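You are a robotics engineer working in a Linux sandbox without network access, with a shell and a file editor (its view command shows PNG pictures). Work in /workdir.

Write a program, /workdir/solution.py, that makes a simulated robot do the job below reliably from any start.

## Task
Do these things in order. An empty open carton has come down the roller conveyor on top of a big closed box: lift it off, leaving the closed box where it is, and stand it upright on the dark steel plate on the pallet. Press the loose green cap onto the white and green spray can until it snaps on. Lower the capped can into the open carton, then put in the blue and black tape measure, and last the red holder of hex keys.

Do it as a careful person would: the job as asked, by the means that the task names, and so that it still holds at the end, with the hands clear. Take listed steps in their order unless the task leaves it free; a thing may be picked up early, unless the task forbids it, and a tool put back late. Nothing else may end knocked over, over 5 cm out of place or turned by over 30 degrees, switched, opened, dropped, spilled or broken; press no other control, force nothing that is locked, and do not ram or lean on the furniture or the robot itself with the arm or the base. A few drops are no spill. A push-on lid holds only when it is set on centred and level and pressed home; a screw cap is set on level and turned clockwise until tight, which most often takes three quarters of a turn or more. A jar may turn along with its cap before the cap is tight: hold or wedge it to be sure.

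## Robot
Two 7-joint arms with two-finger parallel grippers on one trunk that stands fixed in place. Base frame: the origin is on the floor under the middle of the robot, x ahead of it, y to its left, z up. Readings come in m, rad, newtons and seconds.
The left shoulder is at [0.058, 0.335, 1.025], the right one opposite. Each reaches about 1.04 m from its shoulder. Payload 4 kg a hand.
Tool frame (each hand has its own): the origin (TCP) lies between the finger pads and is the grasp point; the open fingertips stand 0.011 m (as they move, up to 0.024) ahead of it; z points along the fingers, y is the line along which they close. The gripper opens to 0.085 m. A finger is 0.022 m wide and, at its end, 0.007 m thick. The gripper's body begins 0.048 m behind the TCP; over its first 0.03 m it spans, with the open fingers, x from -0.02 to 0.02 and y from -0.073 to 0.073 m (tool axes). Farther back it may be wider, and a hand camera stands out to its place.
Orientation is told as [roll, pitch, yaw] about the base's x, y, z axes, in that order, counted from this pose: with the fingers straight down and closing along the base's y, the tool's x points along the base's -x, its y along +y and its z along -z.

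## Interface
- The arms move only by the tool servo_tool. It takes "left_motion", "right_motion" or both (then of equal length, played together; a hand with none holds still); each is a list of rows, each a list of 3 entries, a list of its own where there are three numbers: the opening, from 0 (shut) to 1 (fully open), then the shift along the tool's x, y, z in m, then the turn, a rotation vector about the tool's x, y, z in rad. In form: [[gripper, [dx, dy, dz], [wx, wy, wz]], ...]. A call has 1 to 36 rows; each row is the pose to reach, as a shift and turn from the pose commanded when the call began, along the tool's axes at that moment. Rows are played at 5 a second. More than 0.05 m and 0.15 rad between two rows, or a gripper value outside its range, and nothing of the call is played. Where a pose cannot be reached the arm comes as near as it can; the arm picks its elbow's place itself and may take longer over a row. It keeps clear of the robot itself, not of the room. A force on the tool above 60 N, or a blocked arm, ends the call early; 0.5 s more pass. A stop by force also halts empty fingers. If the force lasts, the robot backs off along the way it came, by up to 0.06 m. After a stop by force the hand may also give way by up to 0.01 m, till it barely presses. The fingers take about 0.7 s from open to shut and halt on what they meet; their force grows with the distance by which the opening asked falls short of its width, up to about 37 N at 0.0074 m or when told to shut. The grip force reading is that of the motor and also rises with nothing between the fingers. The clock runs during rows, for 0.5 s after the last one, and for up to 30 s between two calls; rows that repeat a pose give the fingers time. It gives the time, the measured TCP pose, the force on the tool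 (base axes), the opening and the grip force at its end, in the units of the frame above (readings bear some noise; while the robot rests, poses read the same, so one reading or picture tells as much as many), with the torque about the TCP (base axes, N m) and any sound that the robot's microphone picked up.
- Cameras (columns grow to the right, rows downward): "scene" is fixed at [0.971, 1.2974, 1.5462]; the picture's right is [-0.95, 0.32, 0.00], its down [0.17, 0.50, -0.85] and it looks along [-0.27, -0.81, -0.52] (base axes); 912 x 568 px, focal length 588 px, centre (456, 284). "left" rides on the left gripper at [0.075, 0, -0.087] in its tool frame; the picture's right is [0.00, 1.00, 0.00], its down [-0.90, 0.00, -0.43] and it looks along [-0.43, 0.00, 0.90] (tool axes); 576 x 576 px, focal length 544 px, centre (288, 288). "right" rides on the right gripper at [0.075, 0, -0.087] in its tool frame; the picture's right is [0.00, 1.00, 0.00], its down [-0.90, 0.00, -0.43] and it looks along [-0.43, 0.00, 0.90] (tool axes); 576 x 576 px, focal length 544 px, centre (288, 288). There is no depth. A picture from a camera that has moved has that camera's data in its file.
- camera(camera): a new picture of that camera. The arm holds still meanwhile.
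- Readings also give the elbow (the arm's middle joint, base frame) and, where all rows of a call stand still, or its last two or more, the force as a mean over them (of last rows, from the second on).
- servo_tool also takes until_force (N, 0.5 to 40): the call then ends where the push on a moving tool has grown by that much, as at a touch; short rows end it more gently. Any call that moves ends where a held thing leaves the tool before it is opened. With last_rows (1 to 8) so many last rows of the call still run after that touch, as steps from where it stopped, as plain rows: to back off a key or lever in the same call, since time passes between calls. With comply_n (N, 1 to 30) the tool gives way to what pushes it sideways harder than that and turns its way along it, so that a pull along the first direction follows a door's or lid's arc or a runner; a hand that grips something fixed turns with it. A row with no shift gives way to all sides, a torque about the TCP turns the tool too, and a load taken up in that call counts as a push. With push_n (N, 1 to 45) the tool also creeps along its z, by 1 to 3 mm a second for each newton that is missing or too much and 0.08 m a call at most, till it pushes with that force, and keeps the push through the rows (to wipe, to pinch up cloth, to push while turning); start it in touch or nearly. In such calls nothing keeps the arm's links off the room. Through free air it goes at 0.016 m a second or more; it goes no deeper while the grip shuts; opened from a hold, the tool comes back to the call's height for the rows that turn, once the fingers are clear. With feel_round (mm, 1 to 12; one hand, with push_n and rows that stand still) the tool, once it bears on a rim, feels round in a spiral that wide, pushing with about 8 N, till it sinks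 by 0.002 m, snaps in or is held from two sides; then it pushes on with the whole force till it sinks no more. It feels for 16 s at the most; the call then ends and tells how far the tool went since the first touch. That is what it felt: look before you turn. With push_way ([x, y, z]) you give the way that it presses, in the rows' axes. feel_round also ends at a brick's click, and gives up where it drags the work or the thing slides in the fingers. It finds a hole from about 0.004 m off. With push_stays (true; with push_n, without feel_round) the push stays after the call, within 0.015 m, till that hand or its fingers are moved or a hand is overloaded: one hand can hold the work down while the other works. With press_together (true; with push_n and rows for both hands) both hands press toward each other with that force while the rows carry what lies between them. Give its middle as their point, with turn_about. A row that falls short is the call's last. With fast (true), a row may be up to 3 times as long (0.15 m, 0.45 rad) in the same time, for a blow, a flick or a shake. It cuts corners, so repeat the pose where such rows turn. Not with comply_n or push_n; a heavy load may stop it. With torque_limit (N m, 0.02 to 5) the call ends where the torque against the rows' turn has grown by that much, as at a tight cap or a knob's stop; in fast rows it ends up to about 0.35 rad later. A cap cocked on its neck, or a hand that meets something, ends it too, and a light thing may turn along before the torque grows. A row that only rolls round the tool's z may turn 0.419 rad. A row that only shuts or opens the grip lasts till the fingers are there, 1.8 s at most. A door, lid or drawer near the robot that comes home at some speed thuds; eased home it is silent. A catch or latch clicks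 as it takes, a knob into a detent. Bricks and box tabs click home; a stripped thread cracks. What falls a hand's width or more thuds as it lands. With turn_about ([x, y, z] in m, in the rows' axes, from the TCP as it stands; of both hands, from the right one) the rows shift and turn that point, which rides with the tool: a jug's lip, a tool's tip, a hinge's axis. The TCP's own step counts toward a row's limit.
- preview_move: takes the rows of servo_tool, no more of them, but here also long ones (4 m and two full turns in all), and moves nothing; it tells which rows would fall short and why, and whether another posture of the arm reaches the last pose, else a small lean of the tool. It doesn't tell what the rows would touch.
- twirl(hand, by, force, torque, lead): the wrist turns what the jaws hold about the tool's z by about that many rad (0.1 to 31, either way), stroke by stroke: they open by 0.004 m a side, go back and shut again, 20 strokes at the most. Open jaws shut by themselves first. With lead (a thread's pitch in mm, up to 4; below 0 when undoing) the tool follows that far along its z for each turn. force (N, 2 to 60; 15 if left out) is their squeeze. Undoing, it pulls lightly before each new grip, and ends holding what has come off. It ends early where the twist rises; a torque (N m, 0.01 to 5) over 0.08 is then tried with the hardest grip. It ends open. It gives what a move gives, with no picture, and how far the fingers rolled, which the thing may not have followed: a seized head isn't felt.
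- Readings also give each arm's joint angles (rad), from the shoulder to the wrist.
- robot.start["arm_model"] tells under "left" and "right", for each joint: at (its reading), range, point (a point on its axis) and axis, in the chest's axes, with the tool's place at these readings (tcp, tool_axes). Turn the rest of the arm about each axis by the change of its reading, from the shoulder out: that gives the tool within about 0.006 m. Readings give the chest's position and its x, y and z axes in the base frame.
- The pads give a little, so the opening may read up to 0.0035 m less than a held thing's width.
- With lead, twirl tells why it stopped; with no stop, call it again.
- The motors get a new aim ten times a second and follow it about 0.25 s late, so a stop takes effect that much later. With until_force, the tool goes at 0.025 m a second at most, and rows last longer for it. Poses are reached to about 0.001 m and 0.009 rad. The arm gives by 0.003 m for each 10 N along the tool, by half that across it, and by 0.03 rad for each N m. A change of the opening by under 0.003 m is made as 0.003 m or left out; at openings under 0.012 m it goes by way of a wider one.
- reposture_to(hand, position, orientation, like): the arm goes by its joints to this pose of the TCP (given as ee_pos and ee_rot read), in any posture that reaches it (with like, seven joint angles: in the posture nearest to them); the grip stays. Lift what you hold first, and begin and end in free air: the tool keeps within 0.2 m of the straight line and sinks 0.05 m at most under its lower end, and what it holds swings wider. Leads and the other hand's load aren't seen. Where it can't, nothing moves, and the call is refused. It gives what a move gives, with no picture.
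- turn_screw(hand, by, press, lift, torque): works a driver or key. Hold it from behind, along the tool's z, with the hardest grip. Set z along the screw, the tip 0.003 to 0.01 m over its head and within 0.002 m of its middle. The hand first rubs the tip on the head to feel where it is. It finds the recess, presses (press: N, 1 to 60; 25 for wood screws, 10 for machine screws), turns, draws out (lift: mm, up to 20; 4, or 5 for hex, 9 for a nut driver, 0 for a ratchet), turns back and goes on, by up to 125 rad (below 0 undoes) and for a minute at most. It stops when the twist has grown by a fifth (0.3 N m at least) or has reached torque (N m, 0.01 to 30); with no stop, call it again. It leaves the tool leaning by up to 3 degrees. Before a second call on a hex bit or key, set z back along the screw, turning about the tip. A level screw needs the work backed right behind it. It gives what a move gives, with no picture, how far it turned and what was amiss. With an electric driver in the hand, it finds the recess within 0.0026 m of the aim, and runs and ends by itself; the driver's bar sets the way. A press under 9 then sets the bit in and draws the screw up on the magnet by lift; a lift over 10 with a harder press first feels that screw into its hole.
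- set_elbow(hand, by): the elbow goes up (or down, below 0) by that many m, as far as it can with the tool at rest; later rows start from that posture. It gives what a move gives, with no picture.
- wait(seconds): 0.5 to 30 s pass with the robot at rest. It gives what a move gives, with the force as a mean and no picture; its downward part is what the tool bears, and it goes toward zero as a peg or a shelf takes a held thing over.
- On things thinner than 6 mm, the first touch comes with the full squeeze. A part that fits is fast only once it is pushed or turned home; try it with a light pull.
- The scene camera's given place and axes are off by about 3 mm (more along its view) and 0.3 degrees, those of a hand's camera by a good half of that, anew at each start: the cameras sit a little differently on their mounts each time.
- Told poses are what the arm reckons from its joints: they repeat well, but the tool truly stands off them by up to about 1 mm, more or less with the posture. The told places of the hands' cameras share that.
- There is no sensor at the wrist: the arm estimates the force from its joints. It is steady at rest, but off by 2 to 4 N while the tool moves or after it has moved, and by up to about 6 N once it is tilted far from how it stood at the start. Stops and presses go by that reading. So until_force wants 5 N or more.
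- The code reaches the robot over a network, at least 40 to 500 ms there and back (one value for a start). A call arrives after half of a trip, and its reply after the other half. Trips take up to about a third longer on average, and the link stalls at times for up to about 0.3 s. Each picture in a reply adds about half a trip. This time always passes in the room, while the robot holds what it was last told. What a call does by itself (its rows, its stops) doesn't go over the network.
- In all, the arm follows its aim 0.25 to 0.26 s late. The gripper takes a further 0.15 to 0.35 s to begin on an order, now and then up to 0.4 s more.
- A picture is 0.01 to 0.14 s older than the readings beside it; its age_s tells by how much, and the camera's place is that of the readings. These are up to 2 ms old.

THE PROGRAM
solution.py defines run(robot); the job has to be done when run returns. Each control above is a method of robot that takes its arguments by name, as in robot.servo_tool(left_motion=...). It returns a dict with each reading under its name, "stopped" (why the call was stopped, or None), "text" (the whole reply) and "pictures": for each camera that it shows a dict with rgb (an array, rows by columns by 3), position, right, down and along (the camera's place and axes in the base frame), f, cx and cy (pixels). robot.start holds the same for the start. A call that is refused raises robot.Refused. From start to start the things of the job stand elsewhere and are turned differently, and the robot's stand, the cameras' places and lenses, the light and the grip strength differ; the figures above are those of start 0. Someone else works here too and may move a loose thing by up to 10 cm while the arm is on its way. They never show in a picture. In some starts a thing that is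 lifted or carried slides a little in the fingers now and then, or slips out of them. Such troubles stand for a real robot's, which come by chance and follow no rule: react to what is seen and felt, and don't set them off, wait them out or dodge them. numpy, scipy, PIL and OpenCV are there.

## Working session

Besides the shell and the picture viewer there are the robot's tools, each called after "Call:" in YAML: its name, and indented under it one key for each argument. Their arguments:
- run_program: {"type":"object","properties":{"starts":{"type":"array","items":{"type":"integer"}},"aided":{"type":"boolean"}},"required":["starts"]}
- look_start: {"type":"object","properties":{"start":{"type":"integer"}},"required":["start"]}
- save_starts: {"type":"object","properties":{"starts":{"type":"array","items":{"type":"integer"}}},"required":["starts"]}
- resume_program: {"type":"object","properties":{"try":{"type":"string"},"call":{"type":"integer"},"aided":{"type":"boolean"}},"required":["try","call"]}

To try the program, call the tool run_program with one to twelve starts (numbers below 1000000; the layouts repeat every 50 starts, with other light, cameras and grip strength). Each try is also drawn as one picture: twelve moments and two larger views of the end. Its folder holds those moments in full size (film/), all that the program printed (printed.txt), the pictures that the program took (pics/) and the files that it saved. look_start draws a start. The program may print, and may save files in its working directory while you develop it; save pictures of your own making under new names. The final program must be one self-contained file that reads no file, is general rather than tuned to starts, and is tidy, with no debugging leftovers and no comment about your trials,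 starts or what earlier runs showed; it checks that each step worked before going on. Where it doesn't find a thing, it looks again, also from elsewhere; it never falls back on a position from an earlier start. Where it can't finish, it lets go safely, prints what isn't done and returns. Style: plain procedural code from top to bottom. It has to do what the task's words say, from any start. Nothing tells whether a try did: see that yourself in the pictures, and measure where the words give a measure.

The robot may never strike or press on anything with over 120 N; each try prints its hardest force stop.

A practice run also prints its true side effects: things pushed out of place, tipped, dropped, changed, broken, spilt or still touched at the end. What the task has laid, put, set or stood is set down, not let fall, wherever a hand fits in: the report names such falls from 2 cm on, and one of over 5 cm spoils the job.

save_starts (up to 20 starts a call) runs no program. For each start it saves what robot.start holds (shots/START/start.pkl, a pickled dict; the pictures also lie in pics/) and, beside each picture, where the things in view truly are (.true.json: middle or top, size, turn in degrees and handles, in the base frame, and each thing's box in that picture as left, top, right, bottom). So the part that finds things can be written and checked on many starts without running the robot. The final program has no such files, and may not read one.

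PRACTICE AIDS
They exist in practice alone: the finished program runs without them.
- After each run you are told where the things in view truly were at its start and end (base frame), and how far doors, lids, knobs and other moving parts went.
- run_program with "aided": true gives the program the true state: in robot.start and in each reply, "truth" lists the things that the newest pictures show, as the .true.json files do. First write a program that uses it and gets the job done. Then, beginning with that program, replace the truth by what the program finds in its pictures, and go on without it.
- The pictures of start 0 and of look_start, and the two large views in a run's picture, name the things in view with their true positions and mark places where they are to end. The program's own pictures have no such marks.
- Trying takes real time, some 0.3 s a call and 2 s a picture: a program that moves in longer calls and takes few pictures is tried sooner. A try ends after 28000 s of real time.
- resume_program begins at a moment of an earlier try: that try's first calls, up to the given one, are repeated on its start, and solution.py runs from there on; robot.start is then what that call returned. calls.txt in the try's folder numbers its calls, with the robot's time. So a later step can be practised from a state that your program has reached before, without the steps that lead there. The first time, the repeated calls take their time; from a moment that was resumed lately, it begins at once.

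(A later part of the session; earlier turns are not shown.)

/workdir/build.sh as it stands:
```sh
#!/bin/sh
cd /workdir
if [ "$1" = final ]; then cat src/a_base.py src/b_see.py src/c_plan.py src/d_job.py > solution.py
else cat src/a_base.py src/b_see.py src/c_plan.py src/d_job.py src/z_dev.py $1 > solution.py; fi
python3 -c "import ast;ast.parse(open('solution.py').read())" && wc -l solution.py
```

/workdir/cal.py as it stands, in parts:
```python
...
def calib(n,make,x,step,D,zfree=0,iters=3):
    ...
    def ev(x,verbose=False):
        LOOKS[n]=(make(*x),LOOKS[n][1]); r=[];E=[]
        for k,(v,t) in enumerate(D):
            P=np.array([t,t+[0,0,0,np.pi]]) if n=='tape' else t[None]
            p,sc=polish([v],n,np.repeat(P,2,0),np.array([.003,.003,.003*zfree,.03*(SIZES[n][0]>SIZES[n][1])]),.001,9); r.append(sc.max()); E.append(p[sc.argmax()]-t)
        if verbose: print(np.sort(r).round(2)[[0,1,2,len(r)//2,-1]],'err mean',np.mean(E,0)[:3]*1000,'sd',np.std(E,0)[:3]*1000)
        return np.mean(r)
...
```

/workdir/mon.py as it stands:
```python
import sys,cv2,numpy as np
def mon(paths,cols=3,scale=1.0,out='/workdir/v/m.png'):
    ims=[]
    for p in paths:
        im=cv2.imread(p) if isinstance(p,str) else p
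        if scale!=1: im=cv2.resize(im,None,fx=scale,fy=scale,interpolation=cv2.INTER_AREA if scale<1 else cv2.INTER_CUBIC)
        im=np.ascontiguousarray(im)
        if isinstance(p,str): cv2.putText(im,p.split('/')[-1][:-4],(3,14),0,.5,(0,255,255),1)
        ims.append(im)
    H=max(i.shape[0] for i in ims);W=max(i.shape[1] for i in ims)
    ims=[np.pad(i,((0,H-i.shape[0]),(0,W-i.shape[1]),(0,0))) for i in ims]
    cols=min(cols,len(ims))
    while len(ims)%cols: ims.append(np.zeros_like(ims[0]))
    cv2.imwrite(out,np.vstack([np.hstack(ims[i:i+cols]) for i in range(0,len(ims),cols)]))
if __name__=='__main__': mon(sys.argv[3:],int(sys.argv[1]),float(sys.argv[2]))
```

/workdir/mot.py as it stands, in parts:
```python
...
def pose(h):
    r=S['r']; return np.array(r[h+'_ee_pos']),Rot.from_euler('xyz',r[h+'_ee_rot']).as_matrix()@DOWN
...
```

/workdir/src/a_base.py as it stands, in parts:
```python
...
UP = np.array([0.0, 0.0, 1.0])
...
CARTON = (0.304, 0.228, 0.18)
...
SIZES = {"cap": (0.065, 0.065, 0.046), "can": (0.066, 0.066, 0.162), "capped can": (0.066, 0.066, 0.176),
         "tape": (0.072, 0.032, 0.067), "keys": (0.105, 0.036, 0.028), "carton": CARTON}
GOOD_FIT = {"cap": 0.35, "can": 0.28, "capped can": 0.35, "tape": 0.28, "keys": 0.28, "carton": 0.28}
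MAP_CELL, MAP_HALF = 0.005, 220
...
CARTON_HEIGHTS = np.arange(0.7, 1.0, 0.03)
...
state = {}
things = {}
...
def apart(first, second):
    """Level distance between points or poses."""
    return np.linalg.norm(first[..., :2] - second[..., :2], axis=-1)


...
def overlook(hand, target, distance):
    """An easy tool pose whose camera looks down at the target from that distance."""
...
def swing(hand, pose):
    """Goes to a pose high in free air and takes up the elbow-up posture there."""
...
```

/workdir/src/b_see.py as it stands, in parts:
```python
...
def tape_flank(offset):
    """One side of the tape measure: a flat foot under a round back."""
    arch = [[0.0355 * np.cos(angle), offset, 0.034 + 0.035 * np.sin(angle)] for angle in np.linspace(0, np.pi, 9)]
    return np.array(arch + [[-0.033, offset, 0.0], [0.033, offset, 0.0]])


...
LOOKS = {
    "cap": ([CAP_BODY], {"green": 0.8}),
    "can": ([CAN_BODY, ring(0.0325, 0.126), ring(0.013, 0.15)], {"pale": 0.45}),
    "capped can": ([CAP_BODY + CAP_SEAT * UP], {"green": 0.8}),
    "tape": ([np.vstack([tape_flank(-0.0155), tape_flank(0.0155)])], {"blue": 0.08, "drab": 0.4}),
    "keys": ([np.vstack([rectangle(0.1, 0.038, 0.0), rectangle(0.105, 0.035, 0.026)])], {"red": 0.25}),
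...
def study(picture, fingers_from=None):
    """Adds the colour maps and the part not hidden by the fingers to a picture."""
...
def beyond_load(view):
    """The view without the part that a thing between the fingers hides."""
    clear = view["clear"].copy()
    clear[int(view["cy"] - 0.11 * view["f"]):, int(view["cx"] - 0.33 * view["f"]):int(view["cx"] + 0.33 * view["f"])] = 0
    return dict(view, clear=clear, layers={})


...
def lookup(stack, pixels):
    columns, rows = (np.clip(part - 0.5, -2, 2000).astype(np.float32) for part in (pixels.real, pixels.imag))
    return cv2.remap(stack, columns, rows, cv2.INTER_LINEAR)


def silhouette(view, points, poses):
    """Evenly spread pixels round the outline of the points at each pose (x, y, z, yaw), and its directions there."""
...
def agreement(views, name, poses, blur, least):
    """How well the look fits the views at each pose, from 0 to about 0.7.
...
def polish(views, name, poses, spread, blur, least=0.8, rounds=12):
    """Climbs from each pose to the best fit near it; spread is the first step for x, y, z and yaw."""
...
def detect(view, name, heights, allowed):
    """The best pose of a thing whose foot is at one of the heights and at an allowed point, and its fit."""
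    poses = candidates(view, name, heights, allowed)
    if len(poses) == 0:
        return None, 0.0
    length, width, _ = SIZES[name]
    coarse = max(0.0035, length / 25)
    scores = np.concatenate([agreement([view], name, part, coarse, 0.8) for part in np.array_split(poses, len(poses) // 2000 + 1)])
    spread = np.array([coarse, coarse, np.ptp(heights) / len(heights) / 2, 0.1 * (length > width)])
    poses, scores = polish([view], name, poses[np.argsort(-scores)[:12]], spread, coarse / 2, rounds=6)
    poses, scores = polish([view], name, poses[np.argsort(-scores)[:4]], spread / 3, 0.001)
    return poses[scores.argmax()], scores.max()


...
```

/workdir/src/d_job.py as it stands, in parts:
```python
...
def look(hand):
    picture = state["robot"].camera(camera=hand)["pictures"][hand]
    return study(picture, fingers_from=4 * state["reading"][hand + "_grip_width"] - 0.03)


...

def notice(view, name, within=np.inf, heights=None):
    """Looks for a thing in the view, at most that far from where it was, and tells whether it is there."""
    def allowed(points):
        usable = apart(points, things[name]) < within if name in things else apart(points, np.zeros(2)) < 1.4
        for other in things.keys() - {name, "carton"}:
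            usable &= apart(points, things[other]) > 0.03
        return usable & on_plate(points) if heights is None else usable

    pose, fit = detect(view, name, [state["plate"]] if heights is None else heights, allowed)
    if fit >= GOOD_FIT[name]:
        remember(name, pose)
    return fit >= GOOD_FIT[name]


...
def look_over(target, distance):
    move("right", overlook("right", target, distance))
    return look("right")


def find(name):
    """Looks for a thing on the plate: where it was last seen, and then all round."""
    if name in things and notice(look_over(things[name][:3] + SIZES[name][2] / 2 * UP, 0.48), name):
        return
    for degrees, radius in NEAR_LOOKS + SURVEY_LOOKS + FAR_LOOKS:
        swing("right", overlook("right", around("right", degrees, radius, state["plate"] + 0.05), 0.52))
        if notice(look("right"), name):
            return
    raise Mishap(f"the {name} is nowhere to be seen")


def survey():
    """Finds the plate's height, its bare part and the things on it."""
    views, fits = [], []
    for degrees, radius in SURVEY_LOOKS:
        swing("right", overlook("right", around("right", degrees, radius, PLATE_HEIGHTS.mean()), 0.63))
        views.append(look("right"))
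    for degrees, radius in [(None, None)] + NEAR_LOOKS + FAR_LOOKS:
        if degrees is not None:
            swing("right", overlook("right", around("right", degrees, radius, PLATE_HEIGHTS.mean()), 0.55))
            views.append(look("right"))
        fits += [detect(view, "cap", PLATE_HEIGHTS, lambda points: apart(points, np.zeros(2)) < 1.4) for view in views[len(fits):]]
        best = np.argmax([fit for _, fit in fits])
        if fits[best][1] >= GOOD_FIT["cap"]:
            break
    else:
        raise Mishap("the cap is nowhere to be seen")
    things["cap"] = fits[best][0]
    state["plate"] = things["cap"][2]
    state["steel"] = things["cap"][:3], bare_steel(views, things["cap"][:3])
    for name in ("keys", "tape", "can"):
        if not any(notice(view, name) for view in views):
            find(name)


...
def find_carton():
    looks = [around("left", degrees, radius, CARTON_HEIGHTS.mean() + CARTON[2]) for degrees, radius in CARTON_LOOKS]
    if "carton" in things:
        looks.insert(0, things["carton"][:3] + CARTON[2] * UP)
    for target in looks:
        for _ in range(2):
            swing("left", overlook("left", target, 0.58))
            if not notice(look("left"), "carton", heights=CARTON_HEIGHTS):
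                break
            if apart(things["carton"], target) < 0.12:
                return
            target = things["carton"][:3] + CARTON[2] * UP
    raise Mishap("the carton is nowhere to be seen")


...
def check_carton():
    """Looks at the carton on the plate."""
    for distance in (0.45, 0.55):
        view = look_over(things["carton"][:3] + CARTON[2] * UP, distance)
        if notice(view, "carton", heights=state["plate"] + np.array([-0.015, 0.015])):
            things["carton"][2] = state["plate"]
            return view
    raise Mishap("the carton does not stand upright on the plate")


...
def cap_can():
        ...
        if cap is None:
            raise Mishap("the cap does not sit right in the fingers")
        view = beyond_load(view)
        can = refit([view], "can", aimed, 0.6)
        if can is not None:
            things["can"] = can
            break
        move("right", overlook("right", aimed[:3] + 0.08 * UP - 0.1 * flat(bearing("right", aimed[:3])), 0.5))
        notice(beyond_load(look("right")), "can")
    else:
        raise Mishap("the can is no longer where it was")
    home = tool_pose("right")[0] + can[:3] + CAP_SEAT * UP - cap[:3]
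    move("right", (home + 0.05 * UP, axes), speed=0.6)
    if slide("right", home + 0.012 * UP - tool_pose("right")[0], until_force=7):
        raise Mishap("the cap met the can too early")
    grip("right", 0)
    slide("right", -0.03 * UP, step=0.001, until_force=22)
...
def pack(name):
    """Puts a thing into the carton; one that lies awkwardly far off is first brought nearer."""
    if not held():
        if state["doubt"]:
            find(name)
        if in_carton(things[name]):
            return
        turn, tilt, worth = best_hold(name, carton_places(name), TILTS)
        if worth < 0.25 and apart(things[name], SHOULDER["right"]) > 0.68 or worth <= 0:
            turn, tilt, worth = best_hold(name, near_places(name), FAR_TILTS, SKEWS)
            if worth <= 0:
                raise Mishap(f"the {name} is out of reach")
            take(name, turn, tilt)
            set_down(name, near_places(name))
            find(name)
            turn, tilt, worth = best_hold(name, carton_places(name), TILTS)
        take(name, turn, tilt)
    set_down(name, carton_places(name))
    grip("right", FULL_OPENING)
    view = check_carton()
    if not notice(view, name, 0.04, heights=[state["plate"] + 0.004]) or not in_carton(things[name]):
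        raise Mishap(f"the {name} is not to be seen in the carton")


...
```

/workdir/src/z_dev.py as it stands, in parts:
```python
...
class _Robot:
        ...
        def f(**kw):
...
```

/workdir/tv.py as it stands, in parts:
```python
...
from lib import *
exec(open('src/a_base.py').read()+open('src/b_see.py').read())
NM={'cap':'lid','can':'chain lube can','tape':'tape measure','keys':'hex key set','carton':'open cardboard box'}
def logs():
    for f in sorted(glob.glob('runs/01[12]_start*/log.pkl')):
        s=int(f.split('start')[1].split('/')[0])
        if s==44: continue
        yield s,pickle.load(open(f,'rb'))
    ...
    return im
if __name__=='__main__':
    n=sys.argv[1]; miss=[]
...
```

View /workdir/runs/013_start0/film.png

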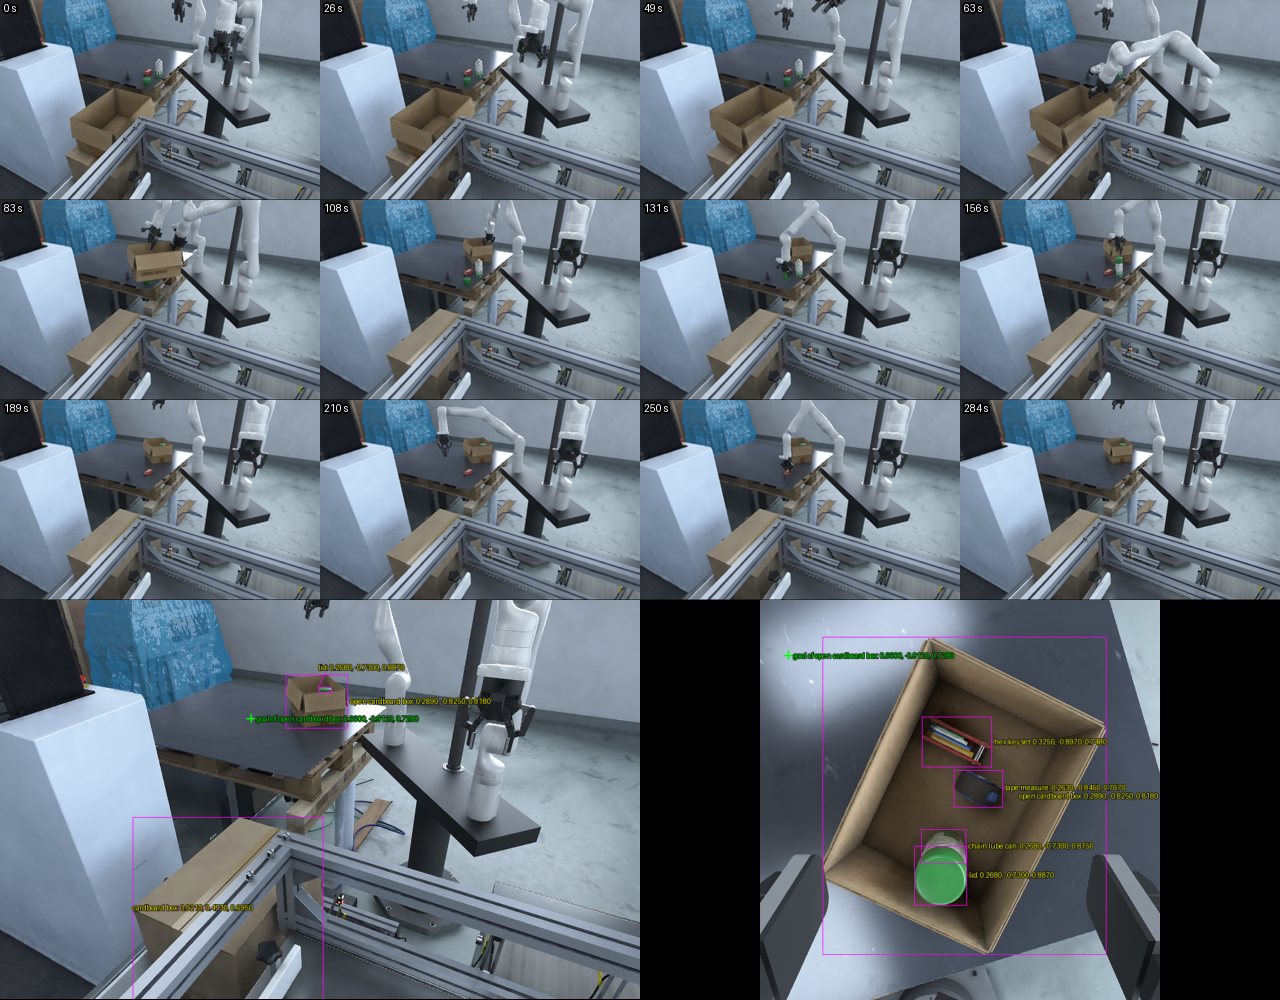

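```bash
cd /workdir && cat > sl.sh <<'E'
#!/bin/sh
# short log: sl.sh run from to
sed -e 's/  */ /g' -e 's/\[ /[/g' -e 's/ \]/]/g' -e 's/ q \[[^]]*\]//' -e 's/(the readings.*//' -e 's/; the commanded.*//' -e 's/stopped in row/row/' runs/$1/log.txt | grep -v PIC | awk -v a=${2:-0} -v b=${3:-9999} '$1>=a && $1<=b' | cut -c1-${4:-125}
E
chmod +x sl.sh; ./sl.sh 013_start0 83 240
```

```text
 84.2 #41 servo r 1 [0.576 -0.122 1.094] w0.0144 F [1. -2. 0.] 
 85.8 #42 servo l 1 [4.210e-01 -1.000e-03 1.102e+00] w0.0604 F [-2. 0. -2.] 
 87.3 #43 servo l 4 [0.42 0.056 1.186] w0.0604 F [-1. -0. -4.] 
 92.5 #44 servo l 19 [0.387 0.66 1.199] w0.0604 F [1. 1. -1.] 
 92.5 STEP stand_carton
 101.4 #45 servo r 36 [0.168 -0.823 0.958] w0.0144 F [1. -0. 1.] 
 102.2 #46 servo r 1 [0.168 -0.822 0.931] w0.0144 F [-0. 1. 2.] 
 106.0 #47 servo r 20 [0.169 -0.823 0.879] w0.0144 F [1. 2. 5.] row 16 (right hand): the force on the tool changed by as much
 108.5 #48 servo r 1 [0.169 -0.822 0.878] w0.0604 F [1. 0. 0.] 
 109.9 #49 servo r 4 [0.168 -0.789 0.973] w0.0604 F [0. 0. 2.] 
 111.1 #50 servo r 1 [0.168 -0.789 0.973] w0.0852 F [0. 0. 2.] 
 112.0 #51 servo r 1 [0.168 -0.789 0.98] w0.0852 F [2. -0. 1.] 
 114.0 #52 servo r 7 [0.287 -0.823 1.25] w0.0852 F [1. -1. 2.] 
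 114.0 detect carton 0.58 [0.287 -0.829 0.735 1.551] err [-1.6 -4. 6.6] yaw -0 tilt 0
 114.0 STEP cap_can
 114.0 hold cap turn 15 tilt 0 worth 1.00
 115.6 #54 servo r 1 [0.287 -0.824 1.25] w0.0852 F [1. -0. 2.] 
 120.3 #55 servo r 17 [0.575 -0.26 0.984] w0.0852 F [1. 0. 1.] 
 120.3 refit cap 0.71 [0.574 -0.262 0.73 0.] err [1.1 0. 2.] yaw -0 tilt 0
 123.0 #57 servo r 4 [0.574 -0.261 0.834] w0.0852 F [1. 0. -0.] 
 123.0 refit cap 0.74 [0.573 -0.262 0.726 0.] err [-0.3 0. -1.9] yaw -0 tilt 0
 124.3 #59 servo r 1 [0.572 -0.263 0.83] w0.0852 F [2. -0. 1.] 
 128.0 #60 servo r 15 [0.572 -0.261 0.755] w0.0852 F [2. 0. 2.] 
 129.4 #61 servo r 1 [0.573 -0.262 0.755] w0.0636 F [2. -0. 2.] 
 130.7 #62 servo r 3 [0.572 -0.262 0.8] w0.0636 F [2. -1. 0.] 
 133.3 #63 servo r 6 [0.573 -0.262 0.969] w0.0636 F [0. -1. 1.] 
 135.3 #64 servo r 7 [0.382 -0.378 0.997] w0.0636 F [5. 0. 1.] 
 135.3 refit cap 0.72 [0.383 -0.378 0.97 0.] err [-0.1 -0.3 0.4] yaw -0 tilt 1
 135.3 refit can 0.55 [0.425 -0.377 0.726 0.] err [0.7 -0.6 -1.9] yaw 0 tilt 0
 138.2 #66 servo r 3 [0.425 -0.377 0.934] w0.0636 F [-0. -0. 0.] 
 140.9 #67 servo r 8 [0.424 -0.376 0.895] w0.0653 F [-1. 0. 3.] 
 142.2 #68 servo r 1 [0.424 -0.376 0.895] w0.0653 F [-1. 0. 3.] 
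 148.0 #69 servo r 30 [0.424 -0.376 0.882] w0.0653 F [0. -1. 2.] snap row 26 (right hand): the force on the tool changed by a
 149.2 #70 servo r 1 [0.424 -0.376 0.882] w0.0848 F [1. -1. 1.] 
 151.4 #71 servo r 4 [0.424 -0.376 0.975] w0.0848 F [2. 1. 2.] 
 151.4 STEP pack capped can
 151.4 hold capped can turn 0 tilt 0 worth 0.98
 153.4 #72 servo r 1 [0.424 -0.376 0.975] w0.0848 F [2. 1. 2.] 
 154.2 #73 servo r 1 [0.425 -0.376 0.976] w0.0848 F [1. 2. 1.] 
 154.2 refit capped can 0.66 [0.423 -0.377 0.726 0.] err [0. -1. -1.9] yaw 0 tilt 0
 155.7 #75 servo r 1 [0.424 -0.377 0.955] w0.0848 F [0. 0. 1.] 
 155.7 refit capped can 0.65 [0.423 -0.377 0.726 0.] err [-0.1 -1.2 -1.9] yaw 0 tilt 0
 157.0 #77 servo r 1 [0.422 -0.378 0.955] w0.0848 F [-0. 0. 0.] 
 160.8 #78 servo r 16 [0.423 -0.377 0.88] w0.0848 F [0. 1. 1.] 
 162.6 #79 servo r 1 [0.423 -0.377 0.88] w0.0653 F [0. 1. 4.] 
 163.8 #80 servo r 3 [0.423 -0.377 0.925] w0.0653 F [0. 0. -0.] 
 165.7 #81 servo r 6 [0.422 -0.377 1.094] w0.0653 F [2. -1. -2.] 
 170.4 #82 servo r 19 [0.267 -0.731 1.095] w0.0648 F [1. 1. -3.] 
 178.4 #83 servo r 36 [0.267 -0.73 0.916] w0.0648 F [1. -0. -2.] 
 180.0 #84 servo r 4 [0.267 -0.73 0.896] w0.0648 F [0. -1. -2.] 
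 182.2 #85 servo r 15 [0.267 -0.73 0.886] w0.0648 F [-1. -1. -2.] row 8 (right hand): the force on the tool changed by as muc
 183.4 #86 servo r 1 [0.268 -0.73 0.886] w0.0788 F [-0. -1. 0.] 
 185.9 #87 servo r 9 [0.266 -0.731 1.095] w0.0788 F [2. -2. 2.] 
 187.1 #88 servo r 1 [0.266 -0.731 1.095] w0.0848 F [2. -2. 1.] 
 188.7 #89 servo r 5 [0.288 -0.828 1.246] w0.0848 F [2. 0. 0.] 
 188.7 detect carton 0.57 [0.287 -0.829 0.734 1.551] err [-1.7 -4.1 6.3] yaw -0 tilt 0
 188.7 detect capped can 0.63 [0.268 -0.731 0.73 0.] err [-0. -1.1 -3.9] yaw -0 tilt 0
 188.7 STEP pack tape
 188.7 hold tape turn 0 tilt 8 worth 0.83
 192.5 #91 servo r 1 [0.288 -0.828 1.246] w0.0660 F [2. 0. 0.] 
 197.1 #92 servo r 20 [0.712 -0.43 0.977] w0.0660 F [0. -1. 1.] 
 197.1 refit tape 0.38 [0.711 -0.417 0.726 1.437] err [-1.2 -1.1 -1.9] yaw -1 tilt 1
 199.0 #94 servo r 3 [0.71 -0.428 0.846] w0.0660 F [1. -0. 2.] 
 199.0 refit tape 0.31 [0.711 -0.421 0.726 1.347] err [-0.6 -4.6 -1.9] yaw -6 tilt 1
 200.3 #96 servo r 1 [0.709 -0.43 0.845] w0.0660 F [1. 1. 2.] 
 204.1 #97 servo r 15 [0.712 -0.422 0.772] w0.0660 F [-1. 1. -1.] 
 205.7 #98 servo r 1 [0.711 -0.421 0.772] w0.0319 F [-1. 1. 0.] 
 207.7 #99 servo r 3 [0.712 -0.421 0.817] w0.0319 F [0. -1. -1.] 
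 209.6 #100 servo r 6 [0.71 -0.422 0.985] w0.0319 F [-0. -1. -2.] 
 215.0 #101 servo r 23 [0.258 -0.844 0.985] w0.0319 F [0. -2. -3.] 
 222.9 #102 servo r 36 [0.258 -0.844 0.806] w0.0319 F [2. -0. -1.] 
 224.3 #103 servo r 4 [0.258 -0.845 0.785] w0.0319 F [2. -2. -3.] 
 226.0 #104 servo r 15 [0.258 -0.845 0.778] w0.0319 F [1. -1. -1.] row 5 (right hand): the force on the tool changed by as mu
 227.3 #105 servo r 1 [0.258 -0.845 0.778] w0.0464 F [1. -1. 2.] 
 229.7 #106 servo r 9 [0.258 -0.842 0.986] w0.0464 F [1. 0. 1.] 
 231.2 #107 servo r 1 [0.258 -0.842 0.986] w0.0852 F [1. 0. 1.] 
 233.8 #108 servo r 9 [0.288 -0.828 1.246] w0.0852 F [0. 0. 2.] 
 233.8 detect carton 0.54 [0.287 -0.829 0.734 1.552] err [-1.5 -4. 6.5] yaw -0 tilt 0
 233.8 detect tape 0.41 [0.264 -0.847 0.73 0.032] err [0.7 -2.3 -3.9] yaw 3 tilt 1
 233.8 STEP pack keys
 233.8 hold keys turn 0 tilt 0 worth 0.32
 237.1 #110 servo r 1 [0.288 -0.828 1.246] w0.0703 F [0. 0. 2.] 
```

```bash
cd /workdir && cat > tr.py <<'E'
import sys,time,glob,pickle
from lib import *
from mon import mon
exec(''.join(open('/workdir/src/'+f).read() for f in('a_base.py','b_see.py','c_plan.py','d_job.py')))
NM={'cap':'lid','can':'chain lube can','capped can':'chain lube can','tape':'tape measure','keys':'hex key set','carton':'open cardboard box'}
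def pics(run):
    for n,h,p,png,tr,w in pickle.load(open(f'/workdir/runs/{run}/pics.pkl','rb')):
        yield n,h,dict(p,rgb=cv2.imdecode(png,1)),{t['name']:t for t in tr or []},w
def pic(run,k): return next(x for x in pics(run) if x[0]==k)
def view(p,w): return study(p,4*w-.03)
def tp(T,n): t=T[NM[n]]; return np.array([*t['centre'][:2],t['foot_top_z'][0],np.radians(t['yaw'])])
def draw(v,n,pose,im=None,col=(0,255,255)):
    im=v['rgb'][:,:,::-1].copy() if im is None else im
    for o in LOOKS[n][0]:
        for p in silhouette(v,o,pose[None])[0][0]:
            if abs(p)<3000: cv2.circle(im,(int(p.real),int(p.imag)),2,col,-1)
    return im
def runs(pat): return [f.split('/')[-2] for f in sorted(glob.glob(f'/workdir/runs/{pat}/pics.pkl'))]
E
python3 - <<'E'
from tr import *
ims=[]
n,h,p,T,w=pic('013_start0',17); v=view(p,w); t=tp(T,'carton')
ims.append(draw(v,'carton',t,draw(v,'carton',np.array([.907,.474,.682,.787]),col=(0,0,255))))
print(agreement([v],'carton',t[None],.012,.8),agreement([v],'carton',t[None],.001,.8))
for r in runs('013*'):
    for n,h,p,T,w in pics(r):
        for nm in ('tape','keys'):
            if NM[nm] in T and np.linalg.norm(p['position']-T[NM[nm]]['centre'])<.22:
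                v=view(p,w); ims.append(draw(v,nm,tp(T,nm)))
n,h,p,T,w=pic('013_start0',65); ims.append(p['rgb'][:,:,::-1])
mon(ims,4,.68)
E
```

```text
[0.5269] [0.4027]
```

View /workdir/v/m.png

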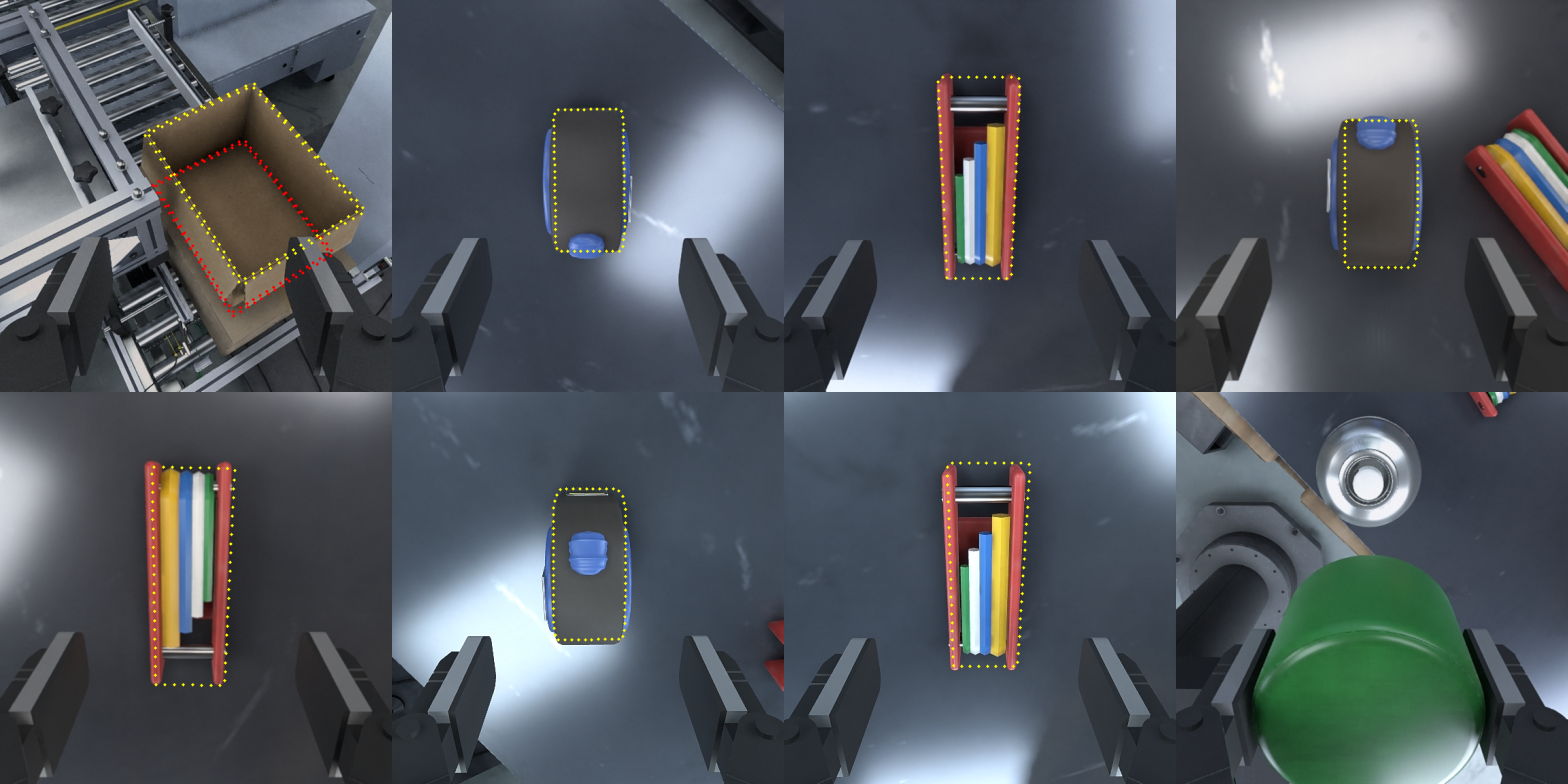

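```bash
cd /workdir && python3 - <<'E'
s=open('src/b_see.py').read()
s=s.replace('''    poses, scores = polish([view], name, poses[np.argsort(-scores)[:12]], spread, coarse / 2, rounds=6)
''','''    poses = poses[np.argsort(-scores)]
    distinct = np.unique(np.round(poses / [3 * coarse, 3 * coarse, 0.03, 0.4]), axis=0, return_index=True)[1]
    poses, scores = polish([view], name, poses[np.sort(distinct)[:20]], spread, coarse / 2, rounds=6)
''')
s=s.replace("np.argsort(-scores)[:4]","np.argsort(-scores)[:5]")
open('src/b_see.py','w').write(s)
E
cat > cal2.py <<'E'
from tr import *
import tv
def data(n,far=.5,pat='01[3-9]*',old=True,maxn=45):
    D=[]
    src=[(p,T,w) for r in runs(pat) for k,h,p,T,w in pics(r) if NM[n] in T]
    if old: src+=[(p,{t['name']:t for t in tr},.085) for s,log in tv.logs() for tag,p,tr in log if tag=='hover '+NM[n] or tag==n]
    for p,T,w in src:
        if NM[n] not in T or len(D)>=maxn: continue
        t=tp(T,n)
        if np.linalg.norm(p['position']-t[:3])>far or T[NM[n]]['tilt']>3: continue
        v=view(p,w)
        if lookup(v['clear'],silhouette(v,LOOKS[n][0][0],t[None])[0]).mean()>.9:
            v['colours']={k:v['colours'][k] for k in LOOKS[n][1]}; D.append((v,t))
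    return D
def calib(n,make,x,step,D,zfree=0,iters=2,blur=.001):
    x=np.array(x,float)
    def ev(x,verbose=False):
        LOOKS[n]=(make(*x),LOOKS[n][1]); r=[];E=[]
        for k,(v,t) in enumerate(D):
            p,sc=polish([v],n,np.repeat(t[None],3 if verbose else 1,0),np.array([.003,.003,.003*zfree,.03*(SIZES[n][0]>SIZES[n][1])]),blur,rounds=10); r.append(sc.max()); E.append(p[sc.argmax()]-t)
        if verbose: print(np.sort(r).round(2)[[0,1,2,len(r)//2,-1]],'err mean',np.mean(E,0)[:3]*1000,'sd',np.std(E,0)*[1e3,1e3,1e3,57],'max',np.abs(E).max(0)*[1e3,1e3,1e3,57])
        return np.mean(r)
    best=ev(x); ev(x,True)
    for it in range(iters):
        for i in range(len(x)):
            for sg in (1,-1):
                moved=False
                while True:
                    y=x.copy(); y[i]+=sg*step/(it+1); e=ev(y)
                    if e>best+1e-3: best,x,moved=e,y,True
                    else: break
                if moved: break
    print(n,len(D),best,x.round(4)); ev(x,True)
if __name__=='__main__':
    n,h,p,T,w=pic('013_start0',17); print(detect(view(p,w),'carton',CARTON_HEIGHTS,lambda p:apart(p,np.zeros(2))<1.4))
    LOOKS['tape'][1]['blue']=.05
    def body(a,w,c,b,f): return np.array([[a*np.cos(t),s*w,c+b*np.sin(t)] for t in np.linspace(0,np.pi,9) for s in(1,-1)]+[[x*f,s*w,0] for x in(1,-1) for s in(1,-1)])
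    def discs(r,y): return np.array([[r*np.cos(t),s*y,.034+r*np.sin(t)] for t in np.arange(12)*np.pi/6 for s in(1,-1)])
    D=data('tape')
    calib('tape',lambda *x:[body(*x)],[.0355,.0155,.034,.035,.033],.002,D,iters=0)
    calib('tape',lambda *x:[np.vstack([body(*x[:5]),discs(*x[5:])])],[.0355,.015,.034,.035,.033,.022,.018],.002,D,blur=.0015)
    calib('tape',lambda *x:[np.vstack([body(*x[:5]),discs(*x[5:])]),body(*x[:5])],[.0355,.015,.034,.035,.033,.022,.018],.002,D)
E
time python3 cal2.py
```

```text
(array([0.9222, 0.4782, 0.8419, 0.7874]), np.float64(0.49423693371248917))
[0.41 0.42 0.43 0.48 0.62] err mean [-0.5295  0.6847  0.    ] sd [1.7259 2.0315 0.     1.2851] max [3.5766 4.2363 0.     4.2819]
tape 17 0.4944328334503836 [0.0355 0.0155 0.034  0.035  0.033 ]
[0.41 0.42 0.43 0.48 0.62] err mean [-0.5295  0.6847  0.    ] sd [1.7259 2.0315 0.     1.2851] max [3.5766 4.2363 0.     4.2819]
[0.48 0.48 0.49 0.51 0.63] err mean [-0.0726  0.3498  0.    ] sd [1.6215 2.1567 0.     1.1658] max [3.1927 4.5427 0.     2.228 ]
tape 17 0.546653405764666 [0.0355 0.015  0.036  0.037  0.033  0.008  0.016 ]
[0.47 0.48 0.48 0.54 0.65] err mean [-0.687 -0.115  0.   ] sd [1.8625 1.9079 0.     1.2129] max [4.4352 4.2507 0.     4.2948]
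[0.4  0.43 0.43 0.46 0.52] err mean [-0.3701  0.5442  0.    ] sd [1.4889 2.0675 0.     1.4196] max [3.2053 4.5148 0.     4.2078]
tape 17 0.49347073238035494 [0.0355 0.015  0.038  0.037  0.032  0.02   0.016 ]
[0.42 0.42 0.42 0.5  0.57] err mean [-0.7237  0.2322  0.    ] sd [2.1644 1.9434 0.     1.1291] max [4.9698 4.4977 0.     3.8022]
real	0m16.816s
user	0m16.586s
sys	0m0.436s
```

```bash
cd /workdir && python3 - <<'E'
s=open('src/b_see.py').read()
s=s.replace('{"blue": 0.08, "drab": 0.4}','{"blue": 0.05, "drab": 0.4}').replace("0.034 + 0.035 * np.sin(angle)","0.035 + 0.036 * np.sin(angle)").replace("tape_flank(-0.0155), tape_flank(0.0155)","tape_flank(-0.015), tape_flank(0.015)")
open('src/b_see.py','w').write(s)
s=open('src/a_base.py').read()
s=s.replace('"tape": 0.28, "keys": 0.28, "carton": 0.28}','"tape": 0.32, "keys": 0.3, "carton": 0.33}')
open('src/a_base.py','w').write(s)
s=open('src/d_job.py').read()
s=s.replace('''def notice(view, name, within=np.inf, heights=None):
    """Looks for a thing in the view,''','''def notice(views, name, within=np.inf, heights=None):
    """Looks for a thing in the views,''')
s=s.replace('''    pose, fit = detect(view, name, [state["plate"]] if heights is None else heights, allowed)
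''','''    sightings = [detect(view, name, [state["plate"]] if heights is None else heights, allowed) for view in views]
    pose, fit = max(sightings, key=lambda sighting: sighting[1])
''')
s=s.replace('notice(look_over(things[name][:3] + SIZES[name][2] / 2 * UP, 0.48), name)','notice([look_over(things[name][:3] + SIZES[name][2] / 2 * UP, 0.48)], name)')
s=s.replace('notice(look("right"), name)','notice([look("right")], name)').replace("not any(notice(view, name) for view in views)","not notice(views, name)")
s=s.replace('notice(view, "carton"','notice([view], "carton"').replace('notice(beyond_load(look("right")), "can")','notice([beyond_load(look("right"))], "can")').replace("notice(view, name, 0.04","notice([view], name, 0.04")
s=s.replace('''        for _ in range(2):
            swing("left", overlook("left", target, 0.58))
            if not notice(look("left"), "carton", heights=CARTON_HEIGHTS):
                break
            if apart(things["carton"], target) < 0.12:
                return
            target = things["carton"][:3] + CARTON[2] * UP
''','''        for distance in (0.58, 0.5, 0.54):
            swing("left", overlook("left", target, distance))
            if not notice([look("left")], "carton", heights=CARTON_HEIGHTS):
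                break
            aimed, target = target, things["carton"][:3] + CARTON[2] * UP
            if distance < 0.58 and np.linalg.norm(target - aimed) < 0.02:
                return
''')
open('src/d_job.py','w').write(s)
E
./build.sh
```

```text
1017 solution.py
```

Call:
run_program:
  starts: [2,4,13,16,28,32,34,40,44,8,35,49]
  aided: true

```text
start 2: the program ran to its end; ended at 278 s after 134 calls; force stops 0; side effects: none; picture: runs/014_start2/film.png
truly, at the start (base frame, m): open cardboard box middle [0.922, 0.478, 0.93], turned -135.0 degrees; steel plate top [0.63, -0.912, 0.728], turned -135.0 degrees; chain lube can middle [0.506, -0.539, 0.809], turned -80.0 degrees; tape measure middle [0.851, -0.486, 0.761], turned -113.0 degrees; hex key set middle [0.734, -0.591, 0.742], turned -25.0 degrees; cardboard box middle [0.926, 0.477, 0.695], turned -135.0 degrees
truly, at the end (base frame, m): open cardboard box middle [0.285, -0.824, 0.818], turned 89.0 degrees; steel plate top [0.63, -0.912, 0.728], turned -135.0 degrees; chain lube can middle [0.263, -0.728, 0.815], turned -140.0 degrees; tape measure middle [0.306, -0.817, 0.767], turned 90.0 degrees; hex key set middle [0.272, -0.883, 0.748], turned -1.0 degrees; cardboard box middle [0.926, 0.477, 0.695], turned -135.0 degrees; lid middle [0.263, -0.728, 0.887], turned 120.0 degrees
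All done.

start 4: the program ran to its end; ended at 309 s after 141 calls; force stops 0; side effects: none; picture: runs/014_start4/film.png
truly, at the start (base frame, m): open cardboard box middle [0.364, 0.84, 0.93], turned -90.0 degrees; steel plate top [1.14, -0.35, 0.728], turned -90.0 degrees; chain lube can middle [0.598, -0.154, 0.809], turned -11.0 degrees; tape measure middle [0.724, -0.151, 0.761], turned -15.0 degrees; hex key set middle [0.884, -0.205, 0.742], turned -164.0 degrees; cardboard box middle [0.367, 0.842, 0.695], turned -90.0 degrees
truly, at the end (base frame, m): open cardboard box middle [0.762, -0.495, 0.818], turned 89.0 degrees; steel plate top [1.14, -0.35, 0.728], turned -90.0 degrees; chain lube can middle [0.7, -0.436, 0.815], turned -28.0 degrees; tape measure middle [0.783, -0.524, 0.767], turned 0.0 degrees; hex key set middle [0.721, -0.567, 0.748], turned 179.0 degrees; cardboard box middle [0.367, 0.842, 0.695], turned -90.0 degrees; lid middle [0.7, -0.436, 0.887], turned -122.0 degrees
the keys is no longer where it was
All done.

start 13: the program ran to its end; ended at 285 s after 121 calls; force stops 0; side effects: none; picture: runs/014_start13/film.png
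truly, at the start (base frame, m): open cardboard box middle [0.887, 0.442, 0.93], turned -135.0 degrees; steel plate top [0.594, -0.948, 0.728], turned -135.0 degrees; chain lube can middle [0.312, -0.455, 0.809], turned -46.0 degrees; tape measure middle [0.393, -0.422, 0.761], turned -59.0 degrees; hex key set middle [0.635, -0.602, 0.742], turned -8.0 degrees; cardboard box middle [0.89, 0.442, 0.695], turned -135.0 degrees
truly, at the end (base frame, m): open cardboard box middle [0.29, -0.825, 0.818], turned 89.0 degrees; steel plate top [0.594, -0.948, 0.728], turned -135.0 degrees; chain lube can middle [0.266, -0.731, 0.815], turned -106.0 degrees; tape measure middle [0.307, -0.82, 0.767], turned -91.0 degrees; hex key set middle [0.254, -0.886, 0.748], turned -1.0 degrees; cardboard box middle [0.89, 0.442, 0.695], turned -135.0 degrees; lid middle [0.266, -0.731, 0.887], turned 135.0 degrees
All done.

start 16: the program ran to its end; ended at 232 s after 122 calls; force stops 0; side effects: none; picture: runs/014_start16/film.png
truly, at the start (base frame, m): open cardboard box middle [0.264, 0.94, 0.93], turned -90.0 degrees; steel plate top [1.04, -0.25, 0.728], turned -90.0 degrees; chain lube can middle [0.626, -0.04, 0.809], turned -1.0 degrees; tape measure middle [0.812, 0.053, 0.761], turned -30.0 degrees; hex key set middle [0.802, 0.162, 0.742], turned 72.0 degrees; cardboard box middle [0.267, 0.942, 0.695], turned -90.0 degrees
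truly, at the end (base frame, m): open cardboard box middle [0.647, -0.452, 0.818], turned 89.0 degrees; steel plate top [1.04, -0.25, 0.728], turned -90.0 degrees; chain lube can middle [0.626, -0.04, 0.809], turned -1.0 degrees; tape measure middle [0.812, 0.053, 0.761], turned -30.0 degrees; hex key set middle [0.802, 0.162, 0.742], turned 72.0 degrees; cardboard box middle [0.267, 0.942, 0.695], turned -90.0 degrees
the right arm did not get through: it fell short
the cap is nowhere to be seen
the cap is nowhere to be seen
the cap is nowhere to be seen
Not done: capping the can, packing the can, packing the tape measure, packing the hex keys

start 28: the program ran to its end; ended at 296 s after 125 calls; force stops 0; side effects: none; picture: runs/014_start28/film.png
truly, at the start (base frame, m): open cardboard box middle [0.264, 0.99, 0.93], turned -90.0 degrees; steel plate top [1.04, -0.2, 0.728], turned -90.0 degrees; chain lube can middle [0.483, -0.052, 0.809], turned -104.0 degrees; tape measure middle [0.708, 0.175, 0.761], turned -167.0 degrees; hex key set middle [0.866, 0.025, 0.742], turned -143.0 degrees; cardboard box middle [0.267, 0.992, 0.695], turned -90.0 degrees
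truly, at the end (base frame, m): open cardboard box middle [0.647, -0.453, 0.818], turned 89.0 degrees; steel plate top [1.04, -0.2, 0.728], turned -90.0 degrees; chain lube can middle [0.584, -0.395, 0.815], turned -135.0 degrees; tape measure middle [0.708, -0.424, 0.767], turned -136.0 degrees; hex key set middle [0.669, -0.531, 0.748], turned 89.0 degrees; cardboard box middle [0.267, 0.992, 0.695], turned -90.0 degrees; lid middle [0.584, -0.395, 0.887], turned -137.0 degrees
the keys is no longer where it was
All done.

start 32: the program ran to its end; ended at 205 s after 91 calls; force stops 0; side effects: tape measure is still touched; picture: runs/014_start32/film.png
truly, at the start (base frame, m): open cardboard box middle [0.314, 0.89, 0.93], turned -90.0 degrees; steel plate top [1.09, -0.3, 0.728], turned -90.0 degrees; chain lube can middle [0.636, -0.194, 0.809], turned -93.0 degrees; tape measure middle [0.919, 0.093, 0.761], turned -149.0 degrees; hex key set middle [0.808, 0.136, 0.742], turned 69.0 degrees; cardboard box middle [0.317, 0.892, 0.695], turned -90.0 degrees
truly, at the end (base frame, m): open cardboard box middle [0.695, -0.52, 0.818], turned 89.0 degrees; steel plate top [1.09, -0.3, 0.728], turned -90.0 degrees; tape measure middle [0.896, 0.084, 0.978], turned -149.0 degrees; hex key set middle [0.808, 0.136, 0.742], turned 69.0 degrees; cardboard box middle [0.317, 0.892, 0.695], turned -90.0 degrees
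the right arm did not get through: it fell short
the right arm did not get through: stopped in row 6 (right hand): the arm was blocked; the commanded pose is now the measured one
the right arm did not get through: stopped in row 2 (right hand): the arm was blocked; the commanded pose is now the measured one
no room for the tape
Not done: packing the tape measure, packing the hex keys

start 34: the program ran to its end; ended at 226 s after 121 calls; force stops 0; side effects: none; picture: runs/014_start34/film.png
truly, at the start (base frame, m): open cardboard box middle [0.364, 0.74, 0.93], turned -90.0 degrees; steel plate top [1.14, -0.45, 0.728], turned -90.0 degrees; chain lube can middle [0.86, -0.14, 0.809], turned 101.0 degrees; tape measure middle [0.81, -0.231, 0.761], turned 158.0 degrees; hex key set middle [0.958, -0.015, 0.742], turned -99.0 degrees; cardboard box middle [0.367, 0.742, 0.695], turned -90.0 degrees
truly, at the end (base frame, m): open cardboard box middle [0.755, -0.513, 0.818], turned 89.0 degrees; steel plate top [1.14, -0.45, 0.728], turned -90.0 degrees; chain lube can middle [0.862, -0.14, 0.809], turned 100.0 degrees; tape measure middle [0.81, -0.231, 0.761], turned 158.0 degrees; hex key set middle [0.958, -0.015, 0.742], turned -99.0 degrees; cardboard box middle [0.367, 0.742, 0.695], turned -90.0 degrees
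the right arm did not get through: it fell short
the cap is nowhere to be seen
the cap is nowhere to be seen
the cap is nowhere to be seen
Not done: capping the can, packing the can, packing the tape measure, packing the hex keys

start 40: the program ran to its end; ended at 197 s after 89 calls; force stops 0; side effects: none; picture: runs/014_start40/film.png
truly, at the start (base frame, m): open cardboard box middle [0.364, 0.99, 0.93], turned -90.0 degrees; steel plate top [1.14, -0.2, 0.728], turned -90.0 degrees; chain lube can middle [0.835, 0.113, 0.809], turned -69.0 degrees; tape measure middle [0.815, 0.264, 0.761], turned -149.0 degrees; hex key set middle [0.791, -0.113, 0.742], turned -38.0 degrees; cardboard box middle [0.367, 0.992, 0.695], turned -90.0 degrees
truly, at the end (base frame, m): open cardboard box middle [0.751, -0.439, 0.818], turned 89.0 degrees; steel plate top [1.14, -0.2, 0.728], turned -90.0 degrees; chain lube can middle [0.837, 0.114, 0.809], turned -69.0 degrees; tape measure middle [0.815, 0.264, 0.761], turned -149.0 degrees; hex key set middle [0.791, -0.113, 0.742], turned -38.0 degrees; cardboard box middle [0.367, 0.992, 0.695], turned -90.0 degrees
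the cap did not snap on
the right arm did not get through: it fell short
the right arm did not get through: it fell short
the cap is nowhere to be seen
Not done: capping the can, packing the can, packing the tape measure, packing the hex keys

start 44: the program ran to its end; ended at 224 s after 114 calls; force stops 0; side effects: none; picture: runs/014_start44/film.png
truly, at the start (base frame, m): open cardboard box middle [0.922, 0.478, 0.93], turned -135.0 degrees; chain lube can middle [0.639, -0.525, 0.809], turned -118.0 degrees; tape measure middle [0.793, -0.47, 0.761], turned 129.0 degrees; hex key set middle [0.706, -0.348, 0.742], turned 64.0 degrees; cardboard box middle [0.926, 0.477, 0.695], turned -135.0 degrees
truly, at the end (base frame, m): open cardboard box middle [0.922, 0.478, 0.93], turned -135.0 degrees; chain lube can middle [0.639, -0.525, 0.809], turned -118.0 degrees; tape measure middle [0.793, -0.47, 0.761], turned 129.0 degrees; hex key set middle [0.706, -0.348, 0.742], turned 64.0 degrees; cardboard box middle [0.926, 0.477, 0.695], turned -135.0 degrees
the tape is nowhere to be seen
the tape is nowhere to be seen
the tape is nowhere to be seen
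the tape is nowhere to be seen
Not done: looking over the plate, lifting the carton, handing it over, standing it on the plate, capping the can, packing the can, packing the tape measure, packing the hex keys

start 8: the program ran to its end; ended at 285 s after 120 calls; force stops 0; side effects: none; picture: runs/014_start8/film.png
truly, at the start (base frame, m): open cardboard box middle [0.922, 0.478, 0.93], turned -135.0 degrees; chain lube can middle [0.401, -0.374, 0.809], turned -83.0 degrees; tape measure middle [0.602, -0.402, 0.761], turned -35.0 degrees; hex key set middle [0.446, -0.617, 0.742], turned 85.0 degrees; cardboard box middle [0.926, 0.477, 0.695], turned -135.0 degrees
truly, at the end (base frame, m): open cardboard box middle [0.297, -0.887, 0.818], turned 69.0 degrees; steel plate top [0.63, -0.912, 0.728], turned -135.0 degrees; chain lube can middle [0.264, -0.81, 0.815], turned -102.0 degrees; tape measure middle [0.347, -0.859, 0.767], turned -155.0 degrees; hex key set middle [0.251, -0.912, 0.748], turned 114.0 degrees; cardboard box middle [0.926, 0.477, 0.695], turned -135.0 degrees; lid middle [0.264, -0.81, 0.887], turned -169.0 degrees
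All done.

start 35: the program ran to its end; ended at 262 s after 115 calls; force stops 0; side effects: none; picture: runs/014_start35/film.png
truly, at the start (base frame, m): open cardboard box middle [0.922, 0.478, 0.93], turned -135.0 degrees; steel plate top [0.629, -0.912, 0.728], turned -135.0 degrees; chain lube can middle [0.631, -0.454, 0.809], turned 12.0 degrees; tape measure middle [0.683, -0.383, 0.761], turned 123.0 degrees; hex key set middle [0.719, -0.609, 0.742], turned 14.0 degrees; cardboard box middle [0.926, 0.477, 0.695], turned -135.0 degrees
truly, at the end (base frame, m): open cardboard box middle [0.289, -0.827, 0.818], turned 89.0 degrees; steel plate top [0.629, -0.912, 0.728], turned -135.0 degrees; chain lube can middle [0.27, -0.733, 0.815], turned -63.0 degrees; tape measure middle [0.311, -0.826, 0.767], turned 89.0 degrees; hex key set middle [0.241, -0.913, 0.748], turned -136.0 degrees; cardboard box middle [0.926, 0.477, 0.695], turned -135.0 degrees; lid middle [0.27, -0.733, 0.887], turned 120.0 degrees
All done.

start 49: the program ran to its end; ended at 247 s after 114 calls; force stops 0; side effects: none; picture: runs/014_start49/film.png
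truly, at the start (base frame, m): open cardboard box middle [0.922, 0.478, 0.93], turned -135.0 degrees; steel plate top [0.63, -0.912, 0.728], turned -135.0 degrees; chain lube can middle [0.448, -0.423, 0.809], turned 6.0 degrees; tape measure middle [0.771, -0.479, 0.761], turned -95.0 degrees; hex key set middle [0.633, -0.662, 0.742], turned -131.0 degrees; cardboard box middle [0.926, 0.477, 0.695], turned -135.0 degrees
truly, at the end (base frame, m): open cardboard box middle [0.922, 0.478, 0.93], turned -135.0 degrees; steel plate top [0.63, -0.912, 0.728], turned -135.0 degrees; tape measure middle [0.771, -0.479, 0.761], turned -95.0 degrees; hex key set middle [0.633, -0.662, 0.742], turned -131.0 degrees; cardboard box middle [0.926, 0.477, 0.695], turned -135.0 degrees
the tape is nowhere to be seen
the tape is nowhere to be seen
the tape is nowhere to be seen
the tape is nowhere to be seen
Not done: looking over the plate, lifting the carton, handing it over, standing it on the plate, capping the can, packing the can, packing the tape measure, packing the hex keys
```

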